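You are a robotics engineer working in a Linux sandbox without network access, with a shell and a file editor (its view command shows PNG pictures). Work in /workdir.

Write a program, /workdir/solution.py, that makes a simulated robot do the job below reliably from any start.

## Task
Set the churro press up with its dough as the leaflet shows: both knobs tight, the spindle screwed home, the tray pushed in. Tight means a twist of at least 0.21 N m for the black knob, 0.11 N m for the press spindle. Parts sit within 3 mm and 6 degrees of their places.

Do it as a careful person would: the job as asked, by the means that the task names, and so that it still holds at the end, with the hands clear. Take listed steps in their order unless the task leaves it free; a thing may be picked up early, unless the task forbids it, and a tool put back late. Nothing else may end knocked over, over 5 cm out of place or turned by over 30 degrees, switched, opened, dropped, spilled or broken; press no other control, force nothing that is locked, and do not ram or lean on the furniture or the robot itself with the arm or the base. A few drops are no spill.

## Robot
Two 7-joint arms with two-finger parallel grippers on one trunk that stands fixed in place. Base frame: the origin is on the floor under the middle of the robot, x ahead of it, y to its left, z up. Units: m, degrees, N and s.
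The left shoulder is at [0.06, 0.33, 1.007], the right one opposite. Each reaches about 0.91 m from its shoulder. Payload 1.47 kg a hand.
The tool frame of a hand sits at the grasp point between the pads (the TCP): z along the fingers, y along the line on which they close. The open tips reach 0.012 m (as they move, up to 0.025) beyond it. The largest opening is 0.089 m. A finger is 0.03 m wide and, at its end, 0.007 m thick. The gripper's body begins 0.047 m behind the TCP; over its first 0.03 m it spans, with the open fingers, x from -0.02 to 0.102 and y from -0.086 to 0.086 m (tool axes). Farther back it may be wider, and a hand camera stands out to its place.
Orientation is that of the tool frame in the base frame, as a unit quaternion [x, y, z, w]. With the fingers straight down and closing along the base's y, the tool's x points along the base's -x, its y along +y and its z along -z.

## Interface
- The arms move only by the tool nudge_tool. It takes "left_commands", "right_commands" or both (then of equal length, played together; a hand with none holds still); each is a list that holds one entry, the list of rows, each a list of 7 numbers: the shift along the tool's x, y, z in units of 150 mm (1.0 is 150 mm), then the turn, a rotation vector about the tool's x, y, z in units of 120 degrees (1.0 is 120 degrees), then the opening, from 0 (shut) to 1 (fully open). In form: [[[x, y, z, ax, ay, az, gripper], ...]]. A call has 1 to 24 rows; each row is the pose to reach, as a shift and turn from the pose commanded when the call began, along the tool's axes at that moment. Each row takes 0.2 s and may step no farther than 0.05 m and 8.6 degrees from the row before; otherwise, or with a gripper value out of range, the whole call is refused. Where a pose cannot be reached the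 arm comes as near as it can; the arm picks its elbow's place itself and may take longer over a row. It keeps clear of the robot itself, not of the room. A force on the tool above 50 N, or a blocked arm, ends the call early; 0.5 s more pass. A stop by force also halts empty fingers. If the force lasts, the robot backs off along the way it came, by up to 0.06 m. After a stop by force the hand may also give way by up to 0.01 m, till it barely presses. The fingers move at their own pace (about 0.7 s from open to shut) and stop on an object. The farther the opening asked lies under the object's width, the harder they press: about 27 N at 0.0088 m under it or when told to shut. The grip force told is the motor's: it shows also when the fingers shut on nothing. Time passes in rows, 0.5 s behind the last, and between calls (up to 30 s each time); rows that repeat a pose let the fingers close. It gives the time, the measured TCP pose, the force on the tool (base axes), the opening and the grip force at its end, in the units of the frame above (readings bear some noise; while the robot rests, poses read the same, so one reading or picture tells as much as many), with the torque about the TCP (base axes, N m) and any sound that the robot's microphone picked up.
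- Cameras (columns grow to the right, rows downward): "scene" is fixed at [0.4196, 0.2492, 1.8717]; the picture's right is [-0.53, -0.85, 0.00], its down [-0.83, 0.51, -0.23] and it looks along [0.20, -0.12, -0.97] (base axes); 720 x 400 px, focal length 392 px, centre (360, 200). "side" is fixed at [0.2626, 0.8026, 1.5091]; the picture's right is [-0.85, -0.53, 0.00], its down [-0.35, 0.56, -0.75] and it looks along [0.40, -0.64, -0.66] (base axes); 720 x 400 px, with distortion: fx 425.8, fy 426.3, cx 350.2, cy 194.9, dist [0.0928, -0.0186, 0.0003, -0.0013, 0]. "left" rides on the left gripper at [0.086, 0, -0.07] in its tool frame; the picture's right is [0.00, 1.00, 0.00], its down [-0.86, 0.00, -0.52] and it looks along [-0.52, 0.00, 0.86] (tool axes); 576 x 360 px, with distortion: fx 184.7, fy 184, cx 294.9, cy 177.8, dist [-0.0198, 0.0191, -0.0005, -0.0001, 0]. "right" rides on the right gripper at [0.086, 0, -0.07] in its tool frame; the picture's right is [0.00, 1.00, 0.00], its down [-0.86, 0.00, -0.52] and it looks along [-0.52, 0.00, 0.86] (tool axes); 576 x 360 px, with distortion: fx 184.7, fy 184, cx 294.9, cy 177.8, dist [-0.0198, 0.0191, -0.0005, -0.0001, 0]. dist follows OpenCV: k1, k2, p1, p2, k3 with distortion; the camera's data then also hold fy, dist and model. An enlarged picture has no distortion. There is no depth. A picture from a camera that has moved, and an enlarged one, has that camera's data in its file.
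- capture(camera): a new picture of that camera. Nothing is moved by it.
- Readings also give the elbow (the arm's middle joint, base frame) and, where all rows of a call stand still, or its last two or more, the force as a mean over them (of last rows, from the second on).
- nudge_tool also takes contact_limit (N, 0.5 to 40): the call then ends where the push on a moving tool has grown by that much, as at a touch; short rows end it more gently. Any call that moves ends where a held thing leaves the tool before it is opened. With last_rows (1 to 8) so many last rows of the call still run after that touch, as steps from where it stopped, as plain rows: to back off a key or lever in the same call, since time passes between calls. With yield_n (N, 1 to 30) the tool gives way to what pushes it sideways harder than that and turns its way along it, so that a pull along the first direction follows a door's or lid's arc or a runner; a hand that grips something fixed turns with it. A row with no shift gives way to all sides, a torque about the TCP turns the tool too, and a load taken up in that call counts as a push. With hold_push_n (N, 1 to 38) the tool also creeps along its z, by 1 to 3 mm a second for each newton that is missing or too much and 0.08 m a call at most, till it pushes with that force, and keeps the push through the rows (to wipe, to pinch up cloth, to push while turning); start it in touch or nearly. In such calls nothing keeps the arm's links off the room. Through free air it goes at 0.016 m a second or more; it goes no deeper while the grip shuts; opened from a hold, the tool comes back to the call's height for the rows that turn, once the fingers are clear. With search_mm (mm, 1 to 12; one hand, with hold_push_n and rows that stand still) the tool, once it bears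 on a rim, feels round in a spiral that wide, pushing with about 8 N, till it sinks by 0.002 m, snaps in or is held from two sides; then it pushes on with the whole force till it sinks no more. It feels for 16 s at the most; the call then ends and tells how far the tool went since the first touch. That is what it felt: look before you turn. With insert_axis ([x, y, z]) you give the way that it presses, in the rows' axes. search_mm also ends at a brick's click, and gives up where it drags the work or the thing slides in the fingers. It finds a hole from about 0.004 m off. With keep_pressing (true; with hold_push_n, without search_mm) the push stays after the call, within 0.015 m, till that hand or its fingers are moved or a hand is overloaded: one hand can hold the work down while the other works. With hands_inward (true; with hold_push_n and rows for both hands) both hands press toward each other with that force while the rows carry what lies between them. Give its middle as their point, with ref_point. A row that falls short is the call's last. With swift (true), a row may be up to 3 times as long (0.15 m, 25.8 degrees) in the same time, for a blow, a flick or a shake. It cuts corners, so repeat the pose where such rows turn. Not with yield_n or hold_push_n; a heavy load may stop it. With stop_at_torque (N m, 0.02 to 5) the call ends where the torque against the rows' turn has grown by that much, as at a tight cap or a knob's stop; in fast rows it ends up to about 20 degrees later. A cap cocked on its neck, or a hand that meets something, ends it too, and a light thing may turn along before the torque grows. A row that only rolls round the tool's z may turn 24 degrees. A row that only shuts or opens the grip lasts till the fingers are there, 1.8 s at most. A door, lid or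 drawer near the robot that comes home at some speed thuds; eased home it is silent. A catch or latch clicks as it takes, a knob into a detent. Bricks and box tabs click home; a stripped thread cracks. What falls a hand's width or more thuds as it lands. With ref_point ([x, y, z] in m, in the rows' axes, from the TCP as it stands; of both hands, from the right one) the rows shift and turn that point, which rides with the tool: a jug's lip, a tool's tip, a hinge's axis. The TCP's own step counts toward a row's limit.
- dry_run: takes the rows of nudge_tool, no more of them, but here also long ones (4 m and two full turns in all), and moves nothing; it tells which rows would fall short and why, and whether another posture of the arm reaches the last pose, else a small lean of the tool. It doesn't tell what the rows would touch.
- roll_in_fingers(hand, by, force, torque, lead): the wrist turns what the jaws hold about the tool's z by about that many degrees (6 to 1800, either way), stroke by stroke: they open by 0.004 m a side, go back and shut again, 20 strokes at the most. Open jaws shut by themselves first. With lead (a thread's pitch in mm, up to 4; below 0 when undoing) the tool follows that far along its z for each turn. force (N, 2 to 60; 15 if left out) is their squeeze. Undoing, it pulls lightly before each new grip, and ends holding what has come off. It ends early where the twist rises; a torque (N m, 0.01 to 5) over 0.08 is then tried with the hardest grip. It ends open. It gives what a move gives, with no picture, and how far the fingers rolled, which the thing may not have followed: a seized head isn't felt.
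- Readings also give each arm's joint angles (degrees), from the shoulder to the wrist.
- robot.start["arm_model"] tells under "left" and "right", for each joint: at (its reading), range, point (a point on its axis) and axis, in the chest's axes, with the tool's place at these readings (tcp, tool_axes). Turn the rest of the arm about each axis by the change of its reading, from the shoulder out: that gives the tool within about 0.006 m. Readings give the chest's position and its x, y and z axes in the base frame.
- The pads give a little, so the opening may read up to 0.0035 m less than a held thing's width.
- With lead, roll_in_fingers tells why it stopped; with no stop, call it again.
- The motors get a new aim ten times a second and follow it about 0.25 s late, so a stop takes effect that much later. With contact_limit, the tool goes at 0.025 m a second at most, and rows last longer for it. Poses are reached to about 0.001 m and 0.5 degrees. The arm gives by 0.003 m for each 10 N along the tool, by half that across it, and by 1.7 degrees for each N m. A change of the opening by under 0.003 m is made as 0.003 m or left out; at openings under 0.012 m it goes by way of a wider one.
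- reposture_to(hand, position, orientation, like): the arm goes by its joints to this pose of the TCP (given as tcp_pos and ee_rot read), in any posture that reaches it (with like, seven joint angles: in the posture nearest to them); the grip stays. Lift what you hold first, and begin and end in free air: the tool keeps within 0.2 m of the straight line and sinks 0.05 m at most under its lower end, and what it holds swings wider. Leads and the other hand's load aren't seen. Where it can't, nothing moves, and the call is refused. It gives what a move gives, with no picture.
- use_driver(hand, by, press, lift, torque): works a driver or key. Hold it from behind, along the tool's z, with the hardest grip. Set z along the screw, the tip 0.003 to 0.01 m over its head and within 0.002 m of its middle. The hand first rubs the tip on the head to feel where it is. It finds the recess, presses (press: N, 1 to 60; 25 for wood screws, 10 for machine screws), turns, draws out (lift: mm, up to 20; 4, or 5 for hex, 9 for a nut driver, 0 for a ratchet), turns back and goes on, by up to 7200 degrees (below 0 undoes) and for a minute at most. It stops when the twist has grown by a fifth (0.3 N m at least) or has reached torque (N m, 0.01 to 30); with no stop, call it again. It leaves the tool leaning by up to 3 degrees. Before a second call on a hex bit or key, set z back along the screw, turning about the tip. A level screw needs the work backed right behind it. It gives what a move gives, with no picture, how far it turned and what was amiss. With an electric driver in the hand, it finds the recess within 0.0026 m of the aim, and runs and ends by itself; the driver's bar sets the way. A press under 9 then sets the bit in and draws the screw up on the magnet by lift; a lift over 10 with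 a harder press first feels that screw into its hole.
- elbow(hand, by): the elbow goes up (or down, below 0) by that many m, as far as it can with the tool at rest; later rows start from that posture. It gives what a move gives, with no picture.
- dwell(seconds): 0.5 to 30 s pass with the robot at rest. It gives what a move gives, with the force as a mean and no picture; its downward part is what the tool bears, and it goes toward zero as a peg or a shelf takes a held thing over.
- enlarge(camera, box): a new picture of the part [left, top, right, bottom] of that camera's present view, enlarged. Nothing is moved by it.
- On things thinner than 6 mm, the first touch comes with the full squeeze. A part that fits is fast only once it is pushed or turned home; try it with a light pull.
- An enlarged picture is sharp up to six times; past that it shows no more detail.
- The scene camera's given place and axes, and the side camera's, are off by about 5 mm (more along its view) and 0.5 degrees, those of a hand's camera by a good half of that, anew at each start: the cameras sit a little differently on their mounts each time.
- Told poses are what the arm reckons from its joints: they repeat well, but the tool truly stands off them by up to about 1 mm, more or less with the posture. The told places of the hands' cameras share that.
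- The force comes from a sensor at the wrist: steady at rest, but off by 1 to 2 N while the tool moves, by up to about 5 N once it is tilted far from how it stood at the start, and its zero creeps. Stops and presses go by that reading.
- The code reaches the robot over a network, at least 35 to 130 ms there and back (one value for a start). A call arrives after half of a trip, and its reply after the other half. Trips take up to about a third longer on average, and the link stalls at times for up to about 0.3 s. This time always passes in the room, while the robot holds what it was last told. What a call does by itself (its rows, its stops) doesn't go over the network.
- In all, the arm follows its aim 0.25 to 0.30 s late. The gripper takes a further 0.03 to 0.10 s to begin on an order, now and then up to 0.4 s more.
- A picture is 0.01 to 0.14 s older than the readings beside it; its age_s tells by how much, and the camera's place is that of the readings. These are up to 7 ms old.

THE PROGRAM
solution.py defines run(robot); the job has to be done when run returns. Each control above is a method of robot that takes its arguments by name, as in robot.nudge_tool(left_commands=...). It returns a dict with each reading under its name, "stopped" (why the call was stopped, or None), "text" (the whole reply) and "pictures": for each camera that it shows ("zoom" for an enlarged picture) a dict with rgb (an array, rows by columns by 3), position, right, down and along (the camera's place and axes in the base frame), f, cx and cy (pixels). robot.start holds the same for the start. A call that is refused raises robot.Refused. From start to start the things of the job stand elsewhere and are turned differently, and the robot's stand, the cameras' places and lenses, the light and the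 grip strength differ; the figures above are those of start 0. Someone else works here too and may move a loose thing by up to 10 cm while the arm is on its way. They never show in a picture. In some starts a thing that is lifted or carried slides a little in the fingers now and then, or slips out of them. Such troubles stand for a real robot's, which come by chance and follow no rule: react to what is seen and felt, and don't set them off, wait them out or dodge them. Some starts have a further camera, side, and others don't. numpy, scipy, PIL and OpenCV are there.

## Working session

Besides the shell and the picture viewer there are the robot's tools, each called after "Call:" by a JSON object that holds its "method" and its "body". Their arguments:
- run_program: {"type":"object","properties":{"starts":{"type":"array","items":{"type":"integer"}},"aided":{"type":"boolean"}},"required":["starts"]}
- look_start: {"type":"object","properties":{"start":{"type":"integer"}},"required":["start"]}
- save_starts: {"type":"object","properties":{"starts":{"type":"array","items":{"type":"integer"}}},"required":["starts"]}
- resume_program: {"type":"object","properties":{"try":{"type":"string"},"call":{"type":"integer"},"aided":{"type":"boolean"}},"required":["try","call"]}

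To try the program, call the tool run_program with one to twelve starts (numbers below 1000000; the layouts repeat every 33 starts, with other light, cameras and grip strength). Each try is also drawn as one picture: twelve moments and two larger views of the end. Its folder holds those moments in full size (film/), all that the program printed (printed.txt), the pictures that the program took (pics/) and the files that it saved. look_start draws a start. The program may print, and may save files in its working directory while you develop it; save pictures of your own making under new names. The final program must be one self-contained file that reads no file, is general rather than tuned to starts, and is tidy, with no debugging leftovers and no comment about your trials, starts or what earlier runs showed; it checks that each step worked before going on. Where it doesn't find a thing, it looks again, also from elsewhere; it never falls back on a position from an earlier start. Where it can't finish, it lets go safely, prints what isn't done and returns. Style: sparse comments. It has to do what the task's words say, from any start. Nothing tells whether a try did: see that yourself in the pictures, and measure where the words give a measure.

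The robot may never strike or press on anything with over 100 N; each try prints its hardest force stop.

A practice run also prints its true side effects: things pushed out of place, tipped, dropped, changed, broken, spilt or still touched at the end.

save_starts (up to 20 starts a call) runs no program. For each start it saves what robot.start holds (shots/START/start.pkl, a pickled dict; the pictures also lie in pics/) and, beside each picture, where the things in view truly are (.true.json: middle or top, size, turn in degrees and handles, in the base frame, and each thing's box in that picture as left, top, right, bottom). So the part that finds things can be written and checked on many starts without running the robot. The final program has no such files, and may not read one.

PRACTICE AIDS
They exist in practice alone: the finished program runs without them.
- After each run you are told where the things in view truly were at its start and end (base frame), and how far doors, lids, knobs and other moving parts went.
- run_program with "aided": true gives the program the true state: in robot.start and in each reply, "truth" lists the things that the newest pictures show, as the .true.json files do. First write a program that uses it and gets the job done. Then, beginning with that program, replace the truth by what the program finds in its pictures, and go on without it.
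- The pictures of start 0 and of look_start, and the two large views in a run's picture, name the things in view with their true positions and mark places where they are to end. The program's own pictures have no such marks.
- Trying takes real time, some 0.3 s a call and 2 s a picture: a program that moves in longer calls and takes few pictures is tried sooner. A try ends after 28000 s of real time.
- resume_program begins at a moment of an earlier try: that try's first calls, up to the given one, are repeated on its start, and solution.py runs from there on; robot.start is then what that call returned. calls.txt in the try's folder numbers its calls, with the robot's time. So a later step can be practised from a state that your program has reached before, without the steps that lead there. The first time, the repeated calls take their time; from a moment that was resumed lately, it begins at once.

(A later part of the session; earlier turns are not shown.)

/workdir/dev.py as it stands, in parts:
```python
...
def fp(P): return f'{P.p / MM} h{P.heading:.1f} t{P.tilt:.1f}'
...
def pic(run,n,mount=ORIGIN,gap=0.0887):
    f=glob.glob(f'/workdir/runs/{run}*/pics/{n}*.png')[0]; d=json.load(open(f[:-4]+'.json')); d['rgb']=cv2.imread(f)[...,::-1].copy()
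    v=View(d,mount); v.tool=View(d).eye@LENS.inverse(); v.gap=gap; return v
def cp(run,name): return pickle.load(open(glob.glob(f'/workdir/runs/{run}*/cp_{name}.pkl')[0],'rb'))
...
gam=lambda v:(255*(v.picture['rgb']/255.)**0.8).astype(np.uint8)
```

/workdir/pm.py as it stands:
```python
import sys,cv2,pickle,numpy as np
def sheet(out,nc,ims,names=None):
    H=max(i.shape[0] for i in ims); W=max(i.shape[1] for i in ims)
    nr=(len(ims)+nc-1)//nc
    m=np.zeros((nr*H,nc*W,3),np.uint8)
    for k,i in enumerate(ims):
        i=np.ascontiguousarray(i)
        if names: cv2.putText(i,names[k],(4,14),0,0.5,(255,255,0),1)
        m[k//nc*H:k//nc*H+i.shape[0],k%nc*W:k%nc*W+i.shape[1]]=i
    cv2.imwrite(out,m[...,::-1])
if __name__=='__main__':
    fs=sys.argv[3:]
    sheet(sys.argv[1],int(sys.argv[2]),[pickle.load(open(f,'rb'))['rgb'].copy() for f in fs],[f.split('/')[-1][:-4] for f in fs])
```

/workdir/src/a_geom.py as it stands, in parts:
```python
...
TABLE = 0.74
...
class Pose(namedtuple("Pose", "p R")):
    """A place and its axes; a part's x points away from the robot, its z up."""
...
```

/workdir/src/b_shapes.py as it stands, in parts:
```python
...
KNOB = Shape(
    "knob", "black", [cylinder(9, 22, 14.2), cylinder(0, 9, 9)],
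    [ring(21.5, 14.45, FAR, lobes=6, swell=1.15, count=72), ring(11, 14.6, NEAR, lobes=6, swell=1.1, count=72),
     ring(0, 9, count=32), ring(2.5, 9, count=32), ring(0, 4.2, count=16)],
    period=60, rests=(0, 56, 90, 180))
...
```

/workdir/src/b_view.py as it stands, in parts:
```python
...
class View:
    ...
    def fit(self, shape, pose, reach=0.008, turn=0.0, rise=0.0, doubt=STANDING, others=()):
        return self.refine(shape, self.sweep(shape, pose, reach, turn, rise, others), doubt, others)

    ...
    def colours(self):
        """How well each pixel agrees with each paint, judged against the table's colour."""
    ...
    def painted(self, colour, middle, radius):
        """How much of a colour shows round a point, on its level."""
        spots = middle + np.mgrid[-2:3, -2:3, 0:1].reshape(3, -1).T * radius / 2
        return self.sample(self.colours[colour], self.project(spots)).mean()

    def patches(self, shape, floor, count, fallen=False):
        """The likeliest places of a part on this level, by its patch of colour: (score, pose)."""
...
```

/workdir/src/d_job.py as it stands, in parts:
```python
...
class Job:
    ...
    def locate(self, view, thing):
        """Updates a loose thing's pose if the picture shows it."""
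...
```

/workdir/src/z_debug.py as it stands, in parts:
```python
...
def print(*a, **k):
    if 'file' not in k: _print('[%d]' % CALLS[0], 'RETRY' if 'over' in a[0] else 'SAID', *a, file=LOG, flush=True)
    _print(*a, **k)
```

```bash
cd /workdir && cat src/b_shapes.py src/z_debug.py dev.py ev.sh sm.sh; ls runs | tail -30
```

```text
# ---------------------------------------------------------------- shapes

ALWAYS, FAR, NEAR = 0, 1, -1


class Solid(namedtuple("Solid", "low high long wide round x y wall", defaults=(0, 0, 1e3))):
    """An upright box with rounded corners, by its half sizes; hollow if it has a wall."""

    def distance(self, x, y):
        u, v = abs(x - self.x) - self.long + self.round, abs(y - self.y) - self.wide + self.round
        return np.hypot(np.maximum(u, 0), np.maximum(v, 0)) + np.minimum(np.maximum(u, v), 0) - self.round

    def hides(self, points, eye):
        way = eye - points
        with np.errstate(divide="ignore", invalid="ignore"):
            first, last = np.sort(np.clip((np.array([[self.low + 0.3], [self.high - 0.3]]) - points[:, 2])
                                          / way[:, 2], 0, 1), axis=0)
            nearest = (([self.x, self.y] - points[:, :2]) * way[:, :2]).sum(1) / (way[:, :2] ** 2).sum(1)
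        shares = np.vstack([np.linspace(first, last, 9), np.clip(nearest, first, last)])
        distance = self.distance(points[:, 0] + shares * way[:, 0], points[:, 1] + shares * way[:, 1])
        return (last > first) & (distance.min(0) < -0.3) & (distance.max(0) > 0.3 - self.wall)


def cylinder(low, high, radius, x=0, y=0, bore=-1e3):
    return Solid(low, high, radius, radius, radius, x, y, radius - bore)


def edge(points, tangents, rule):
    return np.c_[points, tangents / np.linalg.norm(tangents, axis=1)[:, None], np.full(len(points), rule)]


def ring(z, radius, rule=ALWAYS, x=0, y=0, lobes=0, swell=0.0, arc=(0, 360), count=48):
    a = np.radians(np.linspace(*arc, count, endpoint=False) + (arc[1] - arc[0]) / count / 2)
    r, rise = radius + swell * np.cos(lobes * a), -swell * lobes * np.sin(lobes * a)
    c, s = np.cos(a), np.sin(a)
    return edge(np.c_[x + r * c, y + r * s, z + 0 * a], np.c_[rise * c - r * s, rise * s + r * c, 0 * a], rule)


def line(start, end, rule=ALWAYS, count=16):
    start, way = np.array(start, float), np.subtract(end, start)
    return edge(start + np.outer((np.arange(count) + 0.5) / count, way), np.tile(way, (count, 1)), rule)


def frame(z, long, wide, corner, rule=ALWAYS, x=0, count=20):
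    a, b = long - corner, wide - corner
    ends = [(x - a, -wide, x + a, -wide), (x + long, -b, x + long, b),
            (x + a, wide, x - a, wide), (x - long, b, x - long, -b)]
    return np.vstack([line((x0, y0, z), (x1, y1, z), rule, count) for x0, y0, x1, y1 in ends])


class Shape:
    """A part as the camera sees it. Its face is the patch of its colour as seen from above, its period
    the turn after which it looks the same, and its rests are the tilts at which it can lie."""

    def __init__(self, name, colour, solids, edges, face=None, period=0, columns=(), rests=(0,)):
        self.name, self.colour, self.period, self.columns, self.rests = name, colour, period, columns, rests
        self.solids, self.face, self.edges = solids, face or solids[:1], np.vstack(edges)
        self.height = max(s.high for s in solids) * MM
        self.size = 2 * max(max(abs(s.x) + s.long, abs(s.y) + s.wide) for s in solids) * MM
        self.width = min(self.size, 0.13)
        self.turn_step = 1.5 if self.size > 0.1 else period / 8 + 0.1
        self.waist = UP * (solids[0].low + solids[0].high) / 2 * MM

    def outline(self, eye):
        """The edges that show from this place in the part's own frame."""
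        sight = eye - self.edges[:, :3]
        facing = (sight * np.cross(self.edges[:, 3:6], UP)).sum(1)
        found = [self.edges[self.edges[:, 6] * facing * sight[:, 2] <= 0]]
        from_aside = len(self.rests) > 1 and math.hypot(*eye[:2]) > abs(eye[2])
        for c in self.solids if from_aside else self.columns:
            dx, dy = eye[0] - c.x, eye[1] - c.y
            if math.hypot(dx, dy) > 1.2 * c.round:
                for sign in (-1, 1):
                    a = math.atan2(dy, dx) + sign * math.acos(c.round / math.hypot(dx, dy))
                    x, y = c.x + c.round * math.cos(a), c.y + c.round * math.sin(a)
                    count = round((c.high - c.low) / 2) if from_aside else 12
                    found.append(line((x, y, c.low), (x, y, c.high), count=count))
        found = np.vstack(found)
        return found[~self.hides(found[:, :3], eye)]

    def depth(self, R):
        """How far the part reaches below its origin with these axes."""
        return max(s.long * math.hypot(*R[2, :2]) - z * R[2, 2] for s in self.solids for z in (s.low, s.high)) * MM

    def lying(self, place, R):
        """The pose with these axes that has its waist over a place, and its lowest point on that level."""
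        return Pose(place - R @ self.waist * [1, 1, 0] + UP * self.depth(R), R)

    def hides(self, points, eye):
        return np.any([s.hides(points, eye) for s in self.solids], axis=0)


SHELF, SHOULDER, STUD_TOP, POST, BACKSTOP = 70, 181, 200, 62, -29.5
POSTS = [cylinder(SHELF, SHOULDER, 7, y=y) for y in (POST, -POST)]
STAND = Shape(
    "stand", "green",
    [Solid(0, 11.4, 84.6, 89.6, 4, x=-25), Solid(58, SHELF - 0.3, 34, 80, 8), *POSTS,
     *(cylinder(SHOULDER, STUD_TOP - 1, 4, y=y) for y in (POST, -POST))],
    [frame(11.4, 84.6, 89.6, 6, FAR, x=-25), frame(SHELF - 0.3, 34, 80, 10), ring(SHELF, 13, count=32),
     *(ring(STUD_TOP, 3, y=y, count=12) for y in (POST, -POST)),
     *(ring(STUD_TOP - 1, 4, FAR, y=y, count=16) for y in (POST, -POST))],
    period=360, columns=POSTS)
BLOCK = Shape("parts block", "orange", [Solid(0, 30, 35, 95, 0)], [frame(30, 35, 95, 2)], period=180)
DIE = Shape(
    "die", "brass", [cylinder(16, 21, 28), cylinder(21, 34, 21.5), cylinder(0, 16, 12)],
    [ring(20.8, 28), ring(16, 28, NEAR), ring(34, 21.5), ring(0, 12, count=24)], rests=(0, 45, 117, 180))
SEAL = Shape(
    "seal", "red", [cylinder(0, 5, 27.5, bore=22.5)],
    [ring(5, 27.5, FAR), ring(0, 27.5, NEAR), ring(5, 22.5, NEAR), ring(0, 22.5, FAR)])
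BARREL = Shape(
    "barrel", "black", [cylinder(0, 100, 25.5, bore=22)],
    [ring(100, 25.5), ring(100, 23), ring(0, 25.5), ring(1, 22)],
    face=[cylinder(0, 100, 22.5)], columns=[cylinder(10, 95, 25.5)], rests=(0, 90))
DISH = Shape("dish", "blue", [Solid(0, 7, 40, 40, 16)], [frame(7, 40, 40, 16, FAR)], period=90)
DOUGH = Shape(
    "dough", "cream", [cylinder(3, 55, 20), cylinder(0, 58, 17)],
    [ring(55, 20), ring(58, 17), ring(3, 20), ring(0, 17)], columns=[cylinder(3, 52, 20)], rests=(0, 90))
SQUEEZED_DOUGH = Shape(
    "dough", "cream", DOUGH.solids, [ring(55, 18.9, lobes=2, swell=1.2), ring(58, 16.1, lobes=2, swell=1.0)])
PISTON = Shape(
    "piston", "white", [cylinder(0, 12, 21.2), cylinder(12, 29, 8)],
    [ring(12, 21.2, FAR), ring(0, 21.2, NEAR), ring(30, 7, count=24)], rests=(0, 90, 130, 180))
YOKE = Shape(
    "yoke", "green", [Solid(0, 10, 13, 75, 13), cylinder(0, 10, 28.7), cylinder(10, 26, 14)],
    [ring(26, 14, count=32), ring(26, 7.5, count=16),
     *(ring(10, 4.7, y=y, count=20) for y in (POST, -POST)),
     *(e for z, rule in ((10, FAR), (0, NEAR)) for s in (1, -1) for e in (
         ring(z, 28.7, rule, arc=(35 + 90 * s, 145 + 90 * s), count=16),
         ring(z, 13, rule, y=POST * s, arc=(90 - 90 * s, 270 - 90 * s), count=16),
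         line((13, 45 * s - 15, z), (13, 45 * s + 15, z), rule, 8),
         line((-13, 45 * s + 15, z), (-13, 45 * s - 15, z), rule, 8)))],
    face=[Solid(0, 10, 13, 75, 13), cylinder(0, 10, 28.7)], period=180)
KNOB = Shape(
    "knob", "black", [cylinder(9, 22, 14.2), cylinder(0, 9, 9)],
    [ring(21.5, 14.45, FAR, lobes=6, swell=1.15, count=72), ring(11, 14.6, NEAR, lobes=6, swell=1.1, count=72),
     ring(0, 9, count=32), ring(2.5, 9, count=32), ring(0, 4.2, count=16)],
    period=60, rests=(0, 56, 90, 180))
SPINDLE = Shape(
    "spindle", "black", [cylinder(87, 103, 22.5), cylinder(0, 87, 6)],
    [ring(102, 23, FAR, lobes=8, swell=-0.9, count=96), ring(89, 23, NEAR, lobes=8, swell=-0.9, count=96)],
    period=45, columns=[cylinder(28, 80, 6)], rests=(0, 78, 90, 180))
TRAY = Shape(
    "tray", "white", [Solid(0, 19.5, 75, 41, 8)], [frame(19.5, 75.2, 41.2, 8), frame(19.5, 72.3, 38.3, 7)], period=180)


def hand_balls(gap):
    """Balls (x, y, z, radius in the tool's frame) that cover the hand, its camera and the wrist."""
    half, tip = gap / 2 / MM, tip_reach(gap) / MM
    side = [(x, half + y, tip + z, r) for x in (-10, 0, 10) for y, z, r in ((3.5, -5, 5), (5, -15, 6), (7, -28, 8))]
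    side += [(0, half + 9, tip - 45, 14), (0, half + 23, tip - 60, 16), (0, half + 25, -55, 17), (0, 28, -72, 27)]
    middle = [(0, 0, z, 42) for z in (-105, -135, -165, -195, -225)]
    middle += [(-30, 0, -247, 52), (-80, 0, -247, 58), (86, 0, -74, 22), (52, 0, -85, 16), (95, 0, -54, 9)]
    return np.array(side + [(x, -y, z, r) for x, y, z, r in side] + middle) * MM


def room_for(centres, radii, things):
    """The least room between these balls and these things, here and anywhere straight above."""
    room = 1.0
    for shape, pose in things:
        x, y, z = pose.local(centres).T / MM
        for solid in shape.solids:
            distance = np.hypot(np.maximum(solid.distance(x, y), 0), np.maximum(z - solid.high, 0))
            room = min(room, (distance * MM - radii).min())
    return room


def clearance(tool, gap, things):
    balls = hand_balls(gap)
    return room_for(tool.world(balls[:, :3]), balls[:, 3], things)


def hand_depth(R, gap):
    """How far the hand reaches below the TCP with these axes."""
    balls = hand_balls(gap)
    corners = abs(R[2, :2]) @ [0.015, gap / 2 + 0.012] - R[2, 2] * tip_reach(gap)
    return max(corners, (balls[:, 3] - balls[:, :3] @ R[2]).max())


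def fingers(gap):
    """The gripper as its camera sees it, in the tool's frame."""
    half, tip = gap / 2 / MM, tip_reach(gap) / MM
    parts = [(tip - 40, tip + 1, 16.5, 5, half + 4), (tip - 62, tip - 12, 14, 6, half + 8),
             (-90, tip - 50, 14, 22, half + 16)]
    return [Solid(-120, -47, 25, 55, 0)] + [Solid(*size, 0, y=side * y) for side in (1, -1) for *size, y in parts]

# ---------------------------------------------------------------- development only
import pickle, base64, traceback, os, time
np.set_printoptions(precision=2, suppress=True, linewidth=200)
LOG = open('log.txt', 'w'); CALLS = [0]; PIC = [0]
def log(*a): print(f'[{CALLS[0]}]', *a, file=LOG, flush=True)
def fp(P): return f'{P.p / MM} h{P.heading:.1f} t{P.tilt:.1f}'
class Spy:
    def __init__(s, robot): s.r = robot; s.start = robot.start; s.Refused = robot.Refused
    def __getattr__(s, n):
        f = getattr(s.r, n)
        def g(**k):
            r = f(**k); CALLS[0] += 1
            side = k.get('hand') or k.get('camera') or ('left' if 'left_commands' in k else 'right' if 'right_commands' in k else None)
            if n != 'enlarge':
                for sd in ([side] if side in ('left', 'right') else ['left']):
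                    if f'{sd}_tcp_pos' in r:
                        log(n, sd[0], np.array(r[f'{sd}_tcp_pos']) / MM, 'F', np.array(r[f'{sd}_contact_force']), 'M', r[f'{sd}_moment'], 'gap', round(r[f'{sd}_finger_gap'] / MM, 1), r[f'{sd}_grip_force'], 'q', np.array(r[f'{sd}_joint angles']).round().astype(int), {a: b for a, b in k.items() if isinstance(b, (int, float))} or '', r['stopped'] or '', [l for l in r['text'].split('\n') if 'sound' in l or 'heard' in l] or '')
            for t in (r.get('truth') or []) if WATCH and n != 'dwell' else []:
                if t['name'] in WATCH: log('  TRUTH', t['name'], t['centre'], t['yaw'], t['tilt'], t['foot_top_z'])
            return r
        return g
WATCH = []
import inspect
def logged(method):
    def g(s, shape, pose, *a, **k):
        f = method(s, shape, pose, *a, **k)
        caller = inspect.stack(0)[1].function
        if caller not in ('locate', 'fit', 'level', 'g') and not (caller == '<listcomp>' and method.__name__ == 'refine'):
            b = inspect.signature(method).bind(s, shape, pose, *a, **k); b.apply_defaults(); others = b.arguments['others']
            PIC[0] += 1; name = f'f{PIC[0]:03d}_{shape.name.split()[-1]}'
            log('FIT', name, caller, method.__name__, 'match %.2f' % f.match, fp(f.pose), 'd', (f.pose.p - pose.p) / MM)
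            im = (255 * (s.picture['rgb'] / 255.) ** 0.7).astype(np.uint8)
            P, n = s.outline(shape, f.pose, others)
            for u in s.project(f.pose.world(P)): cv2.circle(im, tuple(int(a) for a in np.round(u * 16)), 12, (255, 0, 255), -1, cv2.LINE_AA, 4)
            cv2.imwrite(name + '.jpg', im[..., ::-1])
            pickle.dump(dict(picture=s.picture, eye=tuple(s.eye), tool=s.tool and tuple(s.tool), gap=s.gap, pose=tuple(pose), fit=tuple(f.pose), args=[v for n, v in b.arguments.items() if n not in ('self', 'shape', 'pose', 'others')], others=[(a.name, tuple(b)) for a, b in others]), open(name + '.pkl', 'wb'))
        return f
    return g
View.fit, View.level, View.refine = logged(View.fit), logged(View.level), logged(View.refine)
def snap(hand, name, point=None, size=None):
    v = hand.look(point, size); cv2.imwrite(name + '.jpg', (255 * (v.picture['rgb'] / 255.) ** 0.7).astype(np.uint8)[..., ::-1]); return v
def checkpoint(job, name):
    T = lambda p: None if p is None else tuple(p)
    keep = {k: v for k, v in job.robot.start.items() if k in ('arm_model', 'chest position', 'chest axes')}
    keep['pictures'] = {s: {k: (np.zeros(v.shape[:2] + (0,)) if k == 'rgb' else v) for k, v in job.robot.start['pictures'][s].items()} for s in ('left', 'right')}
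    d = dict(call=CALLS[0], start=keep, hands=[(T(h.mount), T(h.stand), h.opening, {k: v for k, v in h.state.items() if k.startswith(h.side)}) for h in (job.left, job.right)], things=[(T(t.pose), T(t.seat)) for t in job.things], turned=[t.turned for t in job.things], more=[(t.trust, T(t.stood), t.floor) for t in job.things])
    pickle.dump(d, open(f'cp_{name}.pkl', 'wb')); log('CHECKPOINT', name)
def make_job(robot):
    robot = Spy(robot)
    if not RESUME: return Job(robot)
    d = pickle.loads(base64.b64decode(RESUME)); CALLS[0] = d['call']; P = lambda p: None if p is None else Pose(*p)
    robot.start = {**d['hands'][0][3], **d['hands'][1][3], **robot.start, **d['start']}
    job = Job(robot)
    for h, (m, s, o, _) in zip((job.left, job.right), d['hands']): h.mount, h.stand, h.opening = P(m), P(s), o
    for t, (p, s) in zip(job.things, d['things']): t.pose, t.seat = P(p), P(s)
    for t, a in zip(job.things, d.get("turned", [])): t.turned = a
    for t, (a, b, c) in zip(job.things, d.get("more", [])): t.trust, t.stood, t.floor = a, P(b), c
    return job
NAMES = dict(die='star die', seal='barrel seal', barrel='press barrel', dough='chilled dough', piston='press piston', yoke='press yoke', knob='black knob', spindle='press spindle', tray='catch tray')
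def watching(method):
    def g(s, hand, thing, *a, **k):
        WATCH[:] = [NAMES[thing.shape.name]]
        return method(s, hand, thing, *a, **k)
    return g
Job.fit_part, Job.take, Job.screw = watching(Job.fit_part), watching(Job.take), watching(Job.screw)
def after(owner, name, say):
    f = getattr(owner, name) if owner else globals()[name]
    def g(*a, **k):
        r = f(*a, **k); say(r, *a, **k); return r
    if owner: setattr(owner, name, g)
    else: globals()[name] = g
after(Job, 'sight_fitted', lambda r, s, h, t, seat: log('SEATED', t.shape.name, fp(r.pose), (r.pose.p - seat.p) / MM, round(r.match, 2), round(t.turned)))
def _lead(r, views, shape, place, levels, others=()):
    if len(views) > 1:
        log('LEAD', round(r.match, 2), fp(r.pose))
        pickle.dump(dict(views=[dict(picture=v.picture, eye=tuple(v.eye), tool=tuple(v.tool), gap=v.gap) for v in views], name=shape.name, place=place, scenery=[(a.name, tuple(b)) for a, b in others]), open(f'lead{CALLS[0]}.pkl', 'wb'))
after(None, 'any_way_up', _lead)
after(Job, 'plan_turn', lambda r, s, h, t, pose: log('TURN', fp(pose), '->', fp(r[1] @ r[0].inverse() @ pose), 'inhand', r[0].local(pose.world(t.shape.waist)) / MM))
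after(Hand, 'twist', lambda r, *a: log('TWIST', round(r, 2)))
_print = print
def print(*a, **k):
    if 'file' not in k: _print('[%d]' % CALLS[0], 'RETRY' if 'over' in a[0] else 'SAID', *a, file=LOG, flush=True)
    _print(*a, **k)
import pickle,sys,glob,os
for f in ('a_geom','b_shapes','b_view','c_arm'): exec(open(f'/workdir/src/{f}.py').read())
from pm import sheet
np.set_printoptions(precision=2,suppress=True,linewidth=160)
def draw(v,items,k=1):
    im=cv2.resize(v.picture['rgb'],None,fx=k,fy=k,interpolation=cv2.INTER_CUBIC)
    im=(255*(im/255.)**0.7).astype(np.uint8)
    for i,(sh,po) in enumerate(items):
        P,n=v.outline(sh,po,[x for j,x in enumerate(items) if j!=i])
        for u in v.project(po.p+P@po.R.T): cv2.circle(im,tuple(int(a) for a in np.round(((u+.5)*k-.5)*16)),12,(255,0,255),-1,cv2.LINE_AA,4)
    return im
def mk(d,mount=ORIGIN):
    return View(d['picture'],mount,Pose(*d['tool']) if d.get('tool') is not None else None,d.get('gap'))
STARTS=[0,2,4,6,9,11,12,14,16,19,21,22]
def load(s): return pickle.load(open(f'/workdir/runs/008_start{s}/views.pkl','rb'))
SHAPES={s.name:s for s in(STAND,BLOCK,DIE,SEAL,BARREL,DISH,DOUGH,PISTON,YOKE,KNOB,SPINDLE,TRAY)}
def rec(run,name):
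    f=glob.glob(f'/workdir/runs/{run}/{name}*.pkl')[0]; d=pickle.load(open(f,'rb'))
    v=View(d['picture'],ORIGIN,d['tool'] and Pose(*d['tool']),d['gap']); v.eye=Pose(*d['eye'])
    v.pose,v.was,v.args,v.others=Pose(*d['pose']),Pose(*d['fit']),d['args'],[(SHAPES[a],Pose(*b)) for a,b in d['others']]
    v.shape=[s for n,s in SHAPES.items() if n.split()[-1]==f[:-4].split('_')[-1]][0]
    return v
def fp(P): return f'{P.p / MM} h{P.heading:.1f} t{P.tilt:.1f}'
import json
def pic(run,n,mount=ORIGIN,gap=0.0887):
    f=glob.glob(f'/workdir/runs/{run}*/pics/{n}*.png')[0]; d=json.load(open(f[:-4]+'.json')); d['rgb']=cv2.imread(f)[...,::-1].copy()
    v=View(d,mount); v.tool=View(d).eye@LENS.inverse(); v.gap=gap; return v
def cp(run,name): return pickle.load(open(glob.glob(f'/workdir/runs/{run}*/cp_{name}.pkl')[0],'rb'))
def drop(s,k):
    d=pickle.load(open(f'/workdir/runs/028_start{s}/drop{k}.pkl','rb')); V=[]
    for w in d['views']:
        v=View(w['picture'],ORIGIN,Pose(*w['tool']),w['gap']); v.eye=Pose(*w['eye']); V.append(v)
    d['V']=V; d['shape']=SHAPES[d['name']]; d['others']=[(SHAPES[a],Pose(*b)) for a,b in d['scenery']]; d['id']=f'{s}.{k}'
    return d
def drops(names=None,full=True):
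    for f in sorted(glob.glob('/workdir/runs/028_start*/drop*.pkl')):
        s,k=f.split('start')[1].split('/')[0],f[-5]
        if names and dict(zip('012345678','piston seal die barrel spindle knob dough knob yoke'.split()))[k] not in names: continue
        d=drop(s,k)
        if (len(d['V'])==5 and d['mine'][0]['centre'][2]>0.7) or not full: yield d
gam=lambda v:(255*(v.picture['rgb']/255.)**0.8).astype(np.uint8)
#!/bin/bash
# ev.sh RUN_startN from to : compact log lines between calls
awk -v a=$2 -v b=$3 '{n=substr($1,2)+0} n>=a && n<=b' /workdir/runs/$1/log.txt | sed -e 's/ q \[[^]]*\]//' -e 's/ M \[[^]]*\]//' -e 's/nudge_tool //' -e 's/stopped in row \([0-9]*\) ([a-z]* hand):/STOP\1/' -e 's/; the commanded pose.*//' -e 's/TRUTH [a-z]* [a-z]*/T/' -e 's/the force on the tool changed.*//' -e "s/{'contact_limit': \([0-9.]*\)}/cl\1/" -e 's/sight_//' -e 's/, /,/g' -e 's/  */ /g' | awk '$2=="T"{k=substr($0,index($0," T")); if(k in seen)next; seen[k]=1} {print}' | cut -c1-${4:-125}
#!/bin/bash
# sm.sh RUN : summary
for d in $(ls -d /workdir/runs/$1_start* | sort -t t -k3 -n); do echo "== $(basename $d) $(grep STEP $d/log.txt | tail -1 | cut -d' ' -f3-)"; grep -E "RETRY|DOUBT|DONE|Error|Failed|left the tool|thud|crack" $d/log.txt | sed -e 's/ F \[.*gap/ gap/' -e 's/ q \[[^]]*\]//' | cut -c1-${2:-150} | head -${3:-8}; done
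028_start49
028_start52
029_start0
029_start1
029_start2
029_start3
029_start4
029_start5
029_start7
029_start8
030_start11
030_start13
030_start14
030_start15
030_start2
030_start5
030_start7
030_start8
031_start10
031_start13
031_start14
031_start15
031_start16
031_start17
031_start18
031_start19
031_start20
031_start21
031_start22
031_start6
```

```bash
cd /workdir && sed -n 395,412p src/d_job.py; python3 - <<'E'
from dev import *
d=cp('031_start17','5')
names='stand block dish die seal barrel dough piston yoke knob knob spindle tray'.split()
for n,(p,s) in zip(names,d['things']): print(n, p and fp(Pose(*p)), '|', s and fp(Pose(*s)))
print(d['call'])
E
grep -n -E "RETRY|STEP|LEAD|left the tool" runs/031_start17/log.txt | cut -c1-150 | tail -20; cat t16.py
```

```text
            hand.move(goal, step=0.005, contact_limit=5)
        self.grasp(hand, thing, grip.thick * MM)
        thing.stood = thing.stood or pose
        if not shape.period:
            pose = upright(pose.p, hand.heading)
        heading = entry.heading if shape.period == 180 else wrapped(end - hand.heading + pose.heading)
        held = hand.pose.inverse() @ pose
        return held if grip.aside else Pose(held.p * [1, 0, 1], held.R), heading

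    @staticmethod
    def grasp(hand, thing, thick):
        wide = hand.opening
        hand.set_gap(GRIPS[thing.shape].shut * MM)
        if not hand.holds(thick):
            hand.set_gap(wide)
            raise Retry(f"the fingers missed the {thing.shape.name}")
        hand.load = Load(thing, [hand.pose], thick)

stand [685.43 146.41 739.78] h0.3 t0.0 | None
block [717.54 366.46 740.  ] h1.1 t0.0 | None
dish [ 619.18 -282.63  740.  ] h-30.7 t0.0 | None
die [685.84 146.82 793.78] h0.1 t0.0 | [-0.04 -0.16 54.  ] h0.0 t0.0
seal [685.81 146.73 814.78] h0.1 t0.0 | [ 0.68  0.51 75.  ] h0.0 t0.0
barrel [685.47 146.5  819.78] h0.3 t0.0 | [ 0.04  0.23 80.  ] h-0.0 t0.0
dough [684.77 146.4  827.91] h0.4 t0.0 | [ 0.82 -0.5  88.  ] h-0.0 t0.0
piston [685.57 146.83 885.78] h0.2 t0.0 | [  0.87   0.31 146.  ] h-0.0 t0.0
yoke [ 768.86 -238.29  740.  ] h28.4 t0.0 | None
knob [ 616.55 -110.67  740.  ] h-16.7 t0.0 | None
knob [ 552.2  -147.42  740.  ] h0.2 t0.0 | None
spindle [716.16 317.14 744.  ] h-21.8 t0.0 | None
tray [676.94 -12.27 740.  ] h-6.9 t0.0 | None
219
1:[0] STEP 0 fit the die 0.0 0.0
102:[45] STEP 1 fit the seal 64.9 3.3
129:[59] nudge_tool l [663.7 505.3 996.3] F [ 0.  -0.2 -0.6] M [-0.08, -0.03, 0.03] gap 0.0 21.1 q [ -19   22  -13   95   57   64 -102]  stopped in ro
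131:[59] RETRY Starting this step over: the left hand did not get there (stopped in row 9 (left hand): the held thing left the tool; the commanded pos
148:[69] LEAD 0.98 [659.32 481.01 740.43] h0.0 t0.9
215:[99] STEP 2 fit the barrel 132.0 3.3
229:[106] RETRY Starting this step over: the barrel is not where it was.
292:[134] STEP 3 put the dough in 175.9 3.3
392:[176] STEP 4 centre the dough 180.0 232.9
428:[191] STEP 5 put the piston in 257.6 237.9
496:[219] STEP 6 fit the yoke 292.2 237.9
525:[234] nudge_tool r [ 766.5 -240.8  894.3] F [ 0.6  0.1 -0.2] M [-0.03, 0.07, 0.02] gap 0.0 22.5 q [-10  36  18  93  22  25 -54]  stopped in row 4 
527:[234] RETRY Starting this step over: the right hand did not get there (stopped in row 4 (right hand): the held thing left the tool; the commanded 
560:    log('STEP',i,name,job.left.state.get('clock'),job.right.state.get('clock')); job.persist(step); checkpoint(job,str(i))
from dev import *
c=cp('031_start17','5'); mount=Pose(*c['hands'][1][0])
n=sorted(glob.glob('runs/031_start17/pics/*.png'))[-8:]
ims=[]
for f in n:
    v=pic('031_start17',os.path.basename(f)[:3],mount,0.038)
    for sc,po in v.patches(YOKE,TABLE,6,True):
        g=any_way_up([v],YOKE,po.p,[.003,0]); h=v.fit(YOKE,po,.022,6,doubt=(20,20,4,0,0,20))
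        print(f[-12:-9],round(sc,2),fp(po),'any',round(g.match,2),fp(g.pose),'fit',round(h.match,2))
```

```bash
cd /workdir && ./ev.sh 031_start17 219 270 150; cat runs/031_start17/printed.txt | tail -20; python3 t16.py; ls runs/031_start17 | head -5;  ls runs/031_start17/*.json runs/031_start17/*.txt
```

```text
[219] T [0.686,0.147,0.901] -126.0 0 [0.886,0.916]
[219] FIT f109_piston <genexpr> level match 1.00 [686.3 146.73 886.98] h0.3 t0.2 d [0.87 0.31 1.2 ]
[219] FIT f110_piston <genexpr> level match 1.00 [686.32 146.73 887.05] h0.3 t0.1 d [ 0.39 -0.19 1.27]
[219] SEATED piston [ 0.87 0.31 147.2 ] h-0.0 t0.2 [0.87 0.31 1.2 ] 1.0 0
[219] CHECKPOINT 5
[219] STEP 6 fit the yoke 292.2 237.9
[220] l [ 686.9 146. 1060.3] F [-0.1 -0.2 -0.3] gap 49.6 0.1 
[220] T [0.768,-0.239,0.753] -62.0 0 [0.74,0.766]
[221] reposture_to l [ 469.3 500.6 1059.8] F [-0.2 -0.3 0.1] gap 49.6 0.0 
[222] reposture_to r [ 669. -253.1 1009.8] F [-0.1 -0.3 0.5] gap 50.8 0.0 
[224] r [ 669.8 -250.7 1010.1] F [-0.2 -0.2 0.3] gap 44.0 0.1 
[225] r [ 766.8 -240.6 1000. ] F [ 0.1 -0.3 0.3] gap 43.5 0.1 
[226] r [ 767.1 -241.5 814.6] F [ 0.1 -0.2 0.2] gap 44.0 0.1 
[227] FIT f111_yoke loose fit match 0.97 [ 768.5 -238.81 740.29] h28.3 t0.0 d [-0.03 0.22 0.38]
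[228] r [ 767.3 -238.8 801. ] F [ 0.1 -0.1 0.2] gap 43.5 0.1 
[229] r [ 766.3 -240.5 780. ] F [-0.2 0. 0.2] gap 43.5 0.1 cl5 
[230] FIT f112_yoke loose fit match 0.96 [ 768.45 -238.66 740.5 ] h28.3 t0.0 d [-0.05 0.15 0.59]
[231] r [ 766.9 -241. 780.4] F [-0.4 0.5 0.4] gap 27.6 27.8 
[232] r [ 766.8 -240.8 815.6] F [-0.1 -0.1 -3.5] gap 27.6 27.8 
[232] T [0.768,-0.239,0.788] -62.0 0 [0.775,0.801]
[233] FIT f113_yoke fitted level match 0.89 [ 768.74 -239.55 775.81] h27.9 t0.5 d [-0.09 -0.12 0.71]
[233] FIT f114_yoke fitted refine match 0.79 [ 768.72 -239.83 775.1 ] h27.9 t0.4 d [-0.11 -0.4 0. ]
[234] r [ 766.5 -240.8 894.3] F [ 0.6 0.1 -0.2] gap 0.0 22.5 STOP4 the held thing left the tool
[234] T [0.767,-0.241,0.753] -65.0 0 [0.74,0.766]
[234] RETRY Starting this step over: the right hand did not get there (STOP4 the held thing left the tool
[235] r [ 766.7 -240.7 893.9] F [ 0. -0.1 0.1] gap 37.9 0.1 
[236] r [ 766.2 -240.5 934.2] F [-0.2 -0.3 0.3] gap 37.9 0.1 
[237] r [ 766.1 -241.4 1060. ] F [-0.1 0.1 0.1] gap 37.9 0.0 
[238] reposture_to r [ 667.5 -253.3 1009.7] F [-0.1 -0.2 0. ] gap 37.9 0.0 
[240] reposture_to r [ 583.8 -177.4 1010.1] F [-0.2 -0.1 0.1] gap 37.9 0.0 
[242] reposture_to r [ 534.2 -51.9 1009.7] F [-0.3 0.1 0.2] gap 37.9 0.0 
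[244] reposture_to r [ 600.1 -304.4 1010.1] F [-0.1 -0.2 0.4] gap 37.9 0.0 
[246] reposture_to r [ 740.9 -217.9 1010.2] F [-0.3 -0.2 0.2] gap 37.9 0.0 
[248] reposture_to r [ 440.3 -306.3 1010.4] F [-0.2 -0.2 0.1] gap 37.9 0.0 
[250] reposture_to r [ 434.6 -101. 1009.8] F [-0.7 0. 0.1] gap 37.9 0.1 
[252] reposture_to r [ 732.6 51.1 1010.1] F [-0.4 0. 0.1] gap 37.9 0.1 
[253] Traceback (most recent call last):
Starting this step over: the left hand did not get there (stopped in row 9 (left hand): the held thing left the tool; the commanded pose is now the measured one).
Starting this step over: the barrel is not where it was.
Starting this step over: the right hand did not get there (stopped in row 4 (right hand): the held thing left the tool; the commanded pose is now the measured one).
275 0.76 [ 768. -242.  740.] h24.0 t0.0 any 1.0 [ 767.64 -241.93  740.08] h25.0 t0.3 fit 1.0
277 0.76 [ 768. -242.  740.] h24.0 t0.0 any 0.97 [ 767.88 -241.85  740.35] h25.1 t0.2 fit 0.97
277 0.5 [634. 104. 740.] h-54.0 t0.0 any 0.28 [648.77  60.   744.19] h83.4 t0.1 fit 0.25
277 0.36 [736. 130. 740.] h-6.0 t0.0 any 0.23 [725.46  85.3  740.07] h110.4 t0.2 fit 0.32
280 0.48 [ 764. -236.  740.] h24.0 t0.0 any 0.94 [ 767.13 -240.65  741.97] h25.2 t0.4 fit 0.94
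280 0.45 [624. 210. 740.] h-72.0 t0.0 any 0.31 [647.17 167.64 743.85] h70.1 t0.3 fit 0.22
280 0.43 [694.  86. 740.] h-66.0 t0.0 any 0.26 [649.51  67.85 742.62] h92.4 t0.2 fit 0.32
280 0.36 [590. 110. 740.] h-0.0 t0.0 any 0.31 [632.86  70.42 743.25] h90.5 t0.4 fit 0.24
282 0.77 [ 766. -242.  740.] h24.0 t0.0 any 0.98 [ 767.4  -241.91  740.25] h25.0 t0.1 fit 0.98
284 0.75 [ 768. -242.  740.] h24.0 t0.0 any 0.99 [ 767.77 -242.09  740.36] h25.0 t0.3 fit 0.99
288 0.64 [598. 118. 740.] h12.0 t0.0 any 0.17 [584.68 126.72 743.83] h4.6 t0.3 fit 0.2
288 0.48 [ 760. -230.  740.] h24.0 t0.0 any 0.98 [ 765.95 -240.64  742.84] h25.2 t0.3 fit 0.97
291 0.55 [730. 158. 740.] h-0.0 t0.0 any 0.41 [728.86 127.76 741.91] h3.5 t0.2 fit 0.44
291 0.38 [612. 160. 740.] h66.0 t0.0 any 0.37 [631.55 205.08 742.62] h58.6 t0.5 fit 0.34
291 0.28 [682. 252. 740.] h18.0 t0.0 any 0.35 [638.65 205.79 743.29] h9.5 t0.9 fit 0.38
calls.txt
cp_0.pkl
cp_1.pkl
cp_2.pkl
cp_3.pkl
runs/031_start17/calls.txt
runs/031_start17/log.txt
runs/031_start17/printed.txtls: cannot access 'runs/031_start17/*.json': No such file or directory
```

```bash
cd /workdir && ls runs/031_start17/pics | tail -16; tail -22 runs/031_start17/log.txt | cut -c1-200; cat > t17.py <<'E'
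from dev import *
exec(open('/workdir/src/d_job.py').read())
c=cp('031_start17','5'); mount=Pose(*c['hands'][1][0])
class R: start={**c['hands'][0][3], **c['hands'][1][3], **c['start']}
job=Job(R)
P=lambda p: None if p is None else Pose(*p)
for t,(p,s) in zip(job.things,c['things']): t.pose,t.seat=P(p),P(s)
n=sorted(glob.glob('runs/031_start17/pics/*.png'))[-12:]
v=pic('031_start17',os.path.basename(n[0])[:3],mount,0.05)
print(n[0])
for t in job.things:
    if not t.seat and job.locate(v,t): print(t.shape.name,fp(t.pose))
cv2.imwrite('/tmp/m.png',gam(v)[...,::-1])
E
python3 t17.py
```

```text
275_zoom.json
275_zoom.png
277_zoom.json
277_zoom.png
280_zoom.json
280_zoom.png
282_zoom.json
282_zoom.png
284_zoom.json
284_zoom.png
286_zoom.json
286_zoom.png
288_zoom.json
288_zoom.png
291_zoom.json
291_zoom.png
[253] Traceback (most recent call last):
  File "solution.py", line 1552, in run
    log('STEP',i,name,job.left.state.get('clock'),job.right.state.get('clock')); job.persist(step); checkpoint(job,str(i))
                                                                                 ~~~~~~~~~~~^^^^^^
  File "solution.py", line 1439, in persist
    return step()
  File "solution.py", line 1525, in g
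    return method(s, hand, thing, *a, **k)
  File "solution.py", line 1268, in fit_part
    held, heading = self.take(hand, thing, seat)
                    ~~~~~~~~~^^^^^^^^^^^^^^^^^^^
  File "solution.py", line 1525, in g
    return method(s, hand, thing, *a, **k)
  File "solution.py", line 1129, in take
    self.recover(hand, thing)
    ~~~~~~~~~~~~^^^^^^^^^^^^^
  File "solution.py", line 1015, in recover
    pose = self.search(hand, thing)
  File "solution.py", line 949, in search
    raise Failed(f"the {shape.name} is nowhere to be seen")
<run_path>.Failed: the yoke is nowhere to be seen

runs/031_start17/pics/258_zoom.png
yoke [ 768.53 -239.03  740.  ] h28.3 t0.0
knob [ 616.66 -111.49  740.  ] h-17.3 t0.0
knob [ 768.96 -238.82  740.  ] h-8.5 t0.0
tray [679.22 -13.03 740.  ] h-6.9 t0.0
```

```bash
cd /workdir && cat >> t17.py <<'E'
for sc,po in v.patches(KNOB,TABLE,4):
    f=v.fit(KNOB,po,.008,45,doubt=(20,20,4,0,0,20)); print(round(sc,2),fp(po),round(f.match,2))
print(v.painted('black',np.array([.7685,-.239,.766]),.01),v.painted('green',np.array([.7685,-.239,.766]),.01))
cv2.imwrite('/tmp/m.png',np.vstack([gam(v)[...,::-1],np.dstack([v.colours['black'],v.colours['green'],v.colours['red']])*255]).astype(np.uint8))
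E
python3 t17.py
```

```text
runs/031_start17/pics/258_zoom.png
yoke [ 768.53 -239.03  740.  ] h28.3 t0.0
knob [ 616.66 -111.49  740.  ] h-17.3 t0.0
knob [ 768.96 -238.82  740.  ] h-8.5 t0.0
tray [679.22 -13.03 740.  ] h-6.9 t0.0
0.87 [ 618. -112.  740.] h-0.0 t0.0 0.7
0.7 [ 768. -240.  740.] h-0.0 t0.0 0.6
0.715246 0.0045525655
```

View /tmp/m.png

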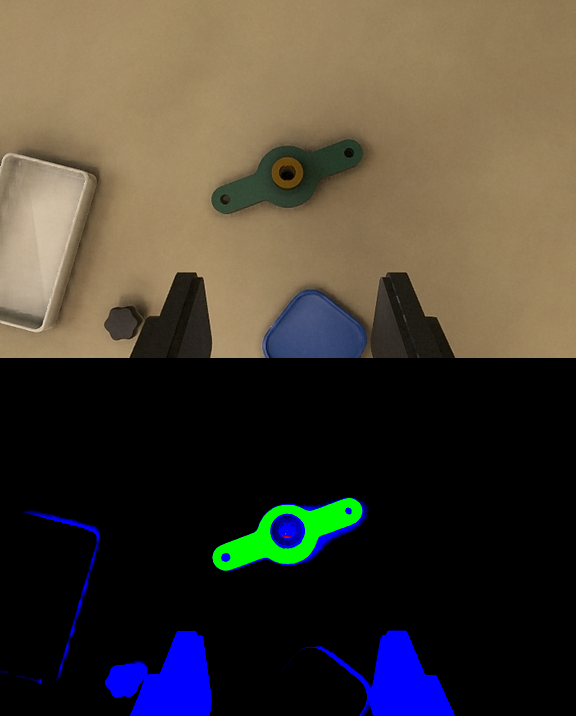

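```bash
cd /workdir && grep RETRY runs/031_start10/log.txt | cut -c1-100; n=$(grep -m1 RETRY runs/031_start10/log.txt | sed 's/\[\([0-9]*\)\].*/\1/'); grep "STEP 8\|STEP 7\|STEP 9" runs/031_start10/log.txt; 
```

```text
[50] RETRY Starting this step over: the seal is not where it was.
[239] RETRY Starting this step over: the fingers met something on the way to the knob.
[249] RETRY Starting this step over: the fingers met something on the way to the knob.
[265] RETRY Starting this step over: the fingers met something on the way to the knob.
[281] RETRY Starting this step over: the fingers met something on the way to the knob.
[231] STEP 7 put the left knob on 266.6 303.2
[321] STEP 8 put the right knob on 266.6 461.9
[355] STEP 9 tighten the left knob 266.6 500.9
```

```bash
cd /workdir && ./ev.sh 031_start10 231 305 150 | grep -v reposture; grep -E "^\[(239|249|265)\] nudge" runs/031_start10/log.txt
```

```text
[231] T [0.677,0.117,0.933] -65.0 0 [0.92,0.946]
[231] FIT f119_yoke <genexpr> level match 0.80 [678.3 117.87 920.69] h24.4 t0.0 d [0.01 0.27 0.59]
[231] FIT f120_yoke <genexpr> level match 0.81 [678.29 117.86 920.63] h24.4 t0.0 d [ 0.25 -0.25 0.54]
[231] SEATED yoke [ 0.1 0.23 181.04] h-0.7 t0.0 [0.1 0.23 0.54] 0.81 0
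[231] CHECKPOINT 6
[231] STEP 7 put the left knob on 266.6 303.2
[232] T [0.568,-0.181,0.751] -92.0 0 [0.74,0.763]
[232] T [0.618,-0.184,0.751] -90.0 0 [0.74,0.763]
[234] r [ 522.2 -207.7 1010.4] F [-0.2 -0.3 0.1] gap 43.9 0.1 
[235] r [ 612.6 -183.4 999.8] F [-0.4 -0.1 0.1] gap 43.9 0.2 
[236] r [ 614. -182. 810.1] F [ 0. -0.2 0.1] gap 43.9 0.1 
[237] FIT f121_knob loose fit match 1.00 [ 618.48 -182.87 740.01] h0.1 t0.0 d [-0.52 -0.28 0.42]
[238] r [ 613.5 -182.9 795.7] F [-0.3 0. 0.2] gap 43.9 0.1 
[239] r [ 613.9 -182.4 774. ] F [-0.4 -0.3 1. ] gap 43.9 0.0 cl5 STOP7 
[239] RETRY Starting this step over: the fingers met something on the way to the knob.
[240] r [ 613.9 -182.5 854.1] F [-0.2 -0.2 -0.1] gap 43.9 0.1 
[241] r [ 612.5 -182.7 1059.7] F [-0.1 -0.2 0. ] gap 43.9 0.0 
[244] r [ 522.2 -208.5 1010.1] F [-0.2 -0.1 0. ] gap 43.9 0.1 
[245] r [ 614.1 -182.7 999.5] F [-0.4 0.1 -0.1] gap 43.9 0.1 
[246] r [ 614.6 -181.4 810.6] F [-0.3 -0.1 0.1] gap 43.9 0.1 
[247] FIT f122_knob loose fit match 0.96 [ 618.61 -183.06 739.99] h-0.2 t0.0 d [-0.73 -0.45 0.4 ]
[248] r [ 613.1 -183.6 795.8] F [-0.2 0.1 -0.2] gap 43.9 0.1 
[249] r [ 613.2 -182.7 773.5] F [-0.2 0.1 0.9] gap 43.9 0.3 cl5 STOP7 
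[249] RETRY Starting this step over: the fingers met something on the way to the knob.
[250] r [ 613.2 -182.8 853.4] F [-0.2 -0.1 -0.1] gap 43.9 0.0 
[251] r [ 612.9 -182.3 1060.1] F [-0.1 0. -0.1] gap 43.9 0.1 
[259] LEAD 0.66 [ 622.23 -182.55 739.05] h-0.4 t8.1
[260] r [ 536. -338.6 1010. ] F [-0.4 0. -0.3] gap 43.9 0.1 
[261] r [ 615.1 -182.1 1000.8] F [-0.4 -0.1 -0.2] gap 43.9 0.2 
[262] r [ 614. -182.6 810.1] F [-0.4 0.1 -0.2] gap 43.9 0.0 
[263] FIT f123_knob loose fit match 0.83 [ 618.65 -183.19 739.93] h0.1 t0.0 d [-1.44 -1.16 0.33]
[264] r [ 613. -183.2 795.1] F [-0.4 -0.1 -0.1] gap 43.9 0.0 
[265] r [ 614.3 -182.3 774.2] F [-0.6 -0.2 0.4] gap 43.9 0.2 cl5 STOP7 
[265] RETRY Starting this step over: the fingers met something on the way to the knob.
[266] r [ 613.4 -182. 853.8] F [-0.2 0. -0.3] gap 43.9 0.1 
[267] r [ 614.5 -182.6 1060.1] F [-0.4 -0.1 -0.2] gap 43.9 0.1 
[275] LEAD 0.63 [ 622.16 -182.34 738.87] h0.3 t8.1
[276] r [ 538. -340.2 1010. ] F [-0.1 0.1 -0.2] gap 43.9 0.0 
[277] r [ 614.5 -182.4 999.8] F [-0.3 -0.2 0. ] gap 43.9 0.0 
[278] r [ 613.7 -182.1 809.7] F [-0.1 0. -0.3] gap 43.9 0.1 
[279] FIT f124_knob loose fit match 0.79 [ 618.51 -182.96 739.93] h0.2 t0.0 d [-1.5 -0.9 0.34]
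[280] r [ 613.2 -183. 796.3] F [-0.2 0. -0.1] gap 43.9 0.0 
[281] r [ 613.5 -182.5 773.6] F [-0.4 -0.3 0.7] gap 43.9 0.1 cl5 STOP7 
[281] RETRY Starting this step over: the fingers met something on the way to the knob.
[282] r [ 613.6 -182.6 853.6] F [-0.1 -0.1 -0.4] gap 43.9 0.0 
[283] r [ 613.6 -182. 1060.3] F [ 0. 0.1 -0.3] gap 43.9 0.1 
[291] LEAD 0.69 [ 622.27 -181.94 738.88] h0.5 t7.9
[292] r [ 538.2 -340.1 1009.8] F [-0.2 0.2 0. ] gap 43.9 0.1 
[293] r [ 615.8 -182.2 1000.8] F [-0.2 0. -0.1] gap 43.9 0.0 
[294] r [ 613.9 -181.6 809.7] F [0. 0.1 0.2] gap 43.9 0.1 
[295] FIT f125_knob loose fit match 0.91 [ 618.58 -182.81 739.93] h-0.3 t0.0 d [-1.58 -0.82 0.33]
[296] r [ 613.2 -182.5 796. ] F [-0.1 0.2 -0.1] gap 43.9 0.0 
[297] r [ 613.3 -183.7 770.1] F [0. 0.2 0. ] gap 43.9 0.0 cl5 
[298] FIT f126_knob loose fit match 0.83 [ 619.06 -182.66 739.44] h0.9 t0.0 d [ 0.48 0.16 -0.15]
[299] r [ 612.6 -182.9 770. ] F [0. 0. 0.] gap 30.0 27.8 
[299] T [0.618,-0.183,0.752] -90.0 0 [0.74,0.763]
[300] r [ 612.8 -183.7 804.9] F [-0.3 0. -0.4] gap 30.0 27.9 
[300] T [0.618,-0.183,0.786] -90.0 0 [0.775,0.798]
[301] FIT f127_knob fitted level match 0.85 [ 618.55 -182.86 774.16] h1.2 t0.1 d [-0.71 0.99 -0.33]
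[301] FIT f128_knob fitted refine match 0.89 [ 618.54 -182.67 774.5 ] h1.1 t0.0 d [-0.71 1.19 0. ]
[302] r [ 612.8 -184.5 1000.4] F [-0.2 0.1 -0.3] gap 30.0 28.2 
[302] T [0.618,-0.184,0.982] -90.0 0 [0.97,0.993]
[303] r [ 648.3 168.6 1001.6] F [-0.2 0. -0.3] gap 30.0 28.0 
[303] T [0.651,0.173,0.983] -34.0 0 [0.972,0.995]
[304] FIT f129_knob fitted level match 0.93 [651.68 174.07 973.36] h56.0 t0.2 d [-0.45 0.1 2.13]
[304] FIT f130_knob fitted refine match 0.72 [652.01 174.14 971.22] h56.2 t0.3 d [-0.12 0.18 0. ]
[304] FIT f131_knob fitted level match 0.93 [651.65 174.04 973.24] h56.1 t0.2 d [0.02 0.08 2.01]
[304] FIT f132_knob fitted refine match 0.78 [651.22 174.2 971.22] h56.4 t0.3 d [-0.41 0.24 0. ]
[239] nudge_tool r [ 613.9 -182.4  774. ] F [-0.4 -0.3  1. ] M [-0.03, -0.08, 0.02] gap 43.9 0.0 q [  -9   31   23  120 -125   19  127] {'contact_limit': 5} stopped in row 7 (right hand): the force on the tool changed by as much as was asked; the commanded pose now lies on the row's line, as far along as the tool got 
[249] nudge_tool r [ 613.2 -182.7  773.5] F [-0.2  0.1  0.9] M [-0.05, -0.07, 0.0] gap 43.9 0.3 q [  -9   31   23  120 -126   19  128] {'contact_limit': 5} stopped in row 7 (right hand): the force on the tool changed by as much as was asked; the commanded pose now lies on the row's line, as far along as the tool got 
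[265] nudge_tool r [ 614.3 -182.3  774.2] F [-0.6 -0.2  0.4] M [-0.04, -0.14, 0.02] gap 43.9 0.2 q [  -8   30   22  120 -125   19  127] {'contact_limit': 5} stopped in row 7 (right hand): the force on the tool changed by as much as was asked; the commanded pose now lies on the row's line, as far along as the tool got 
```

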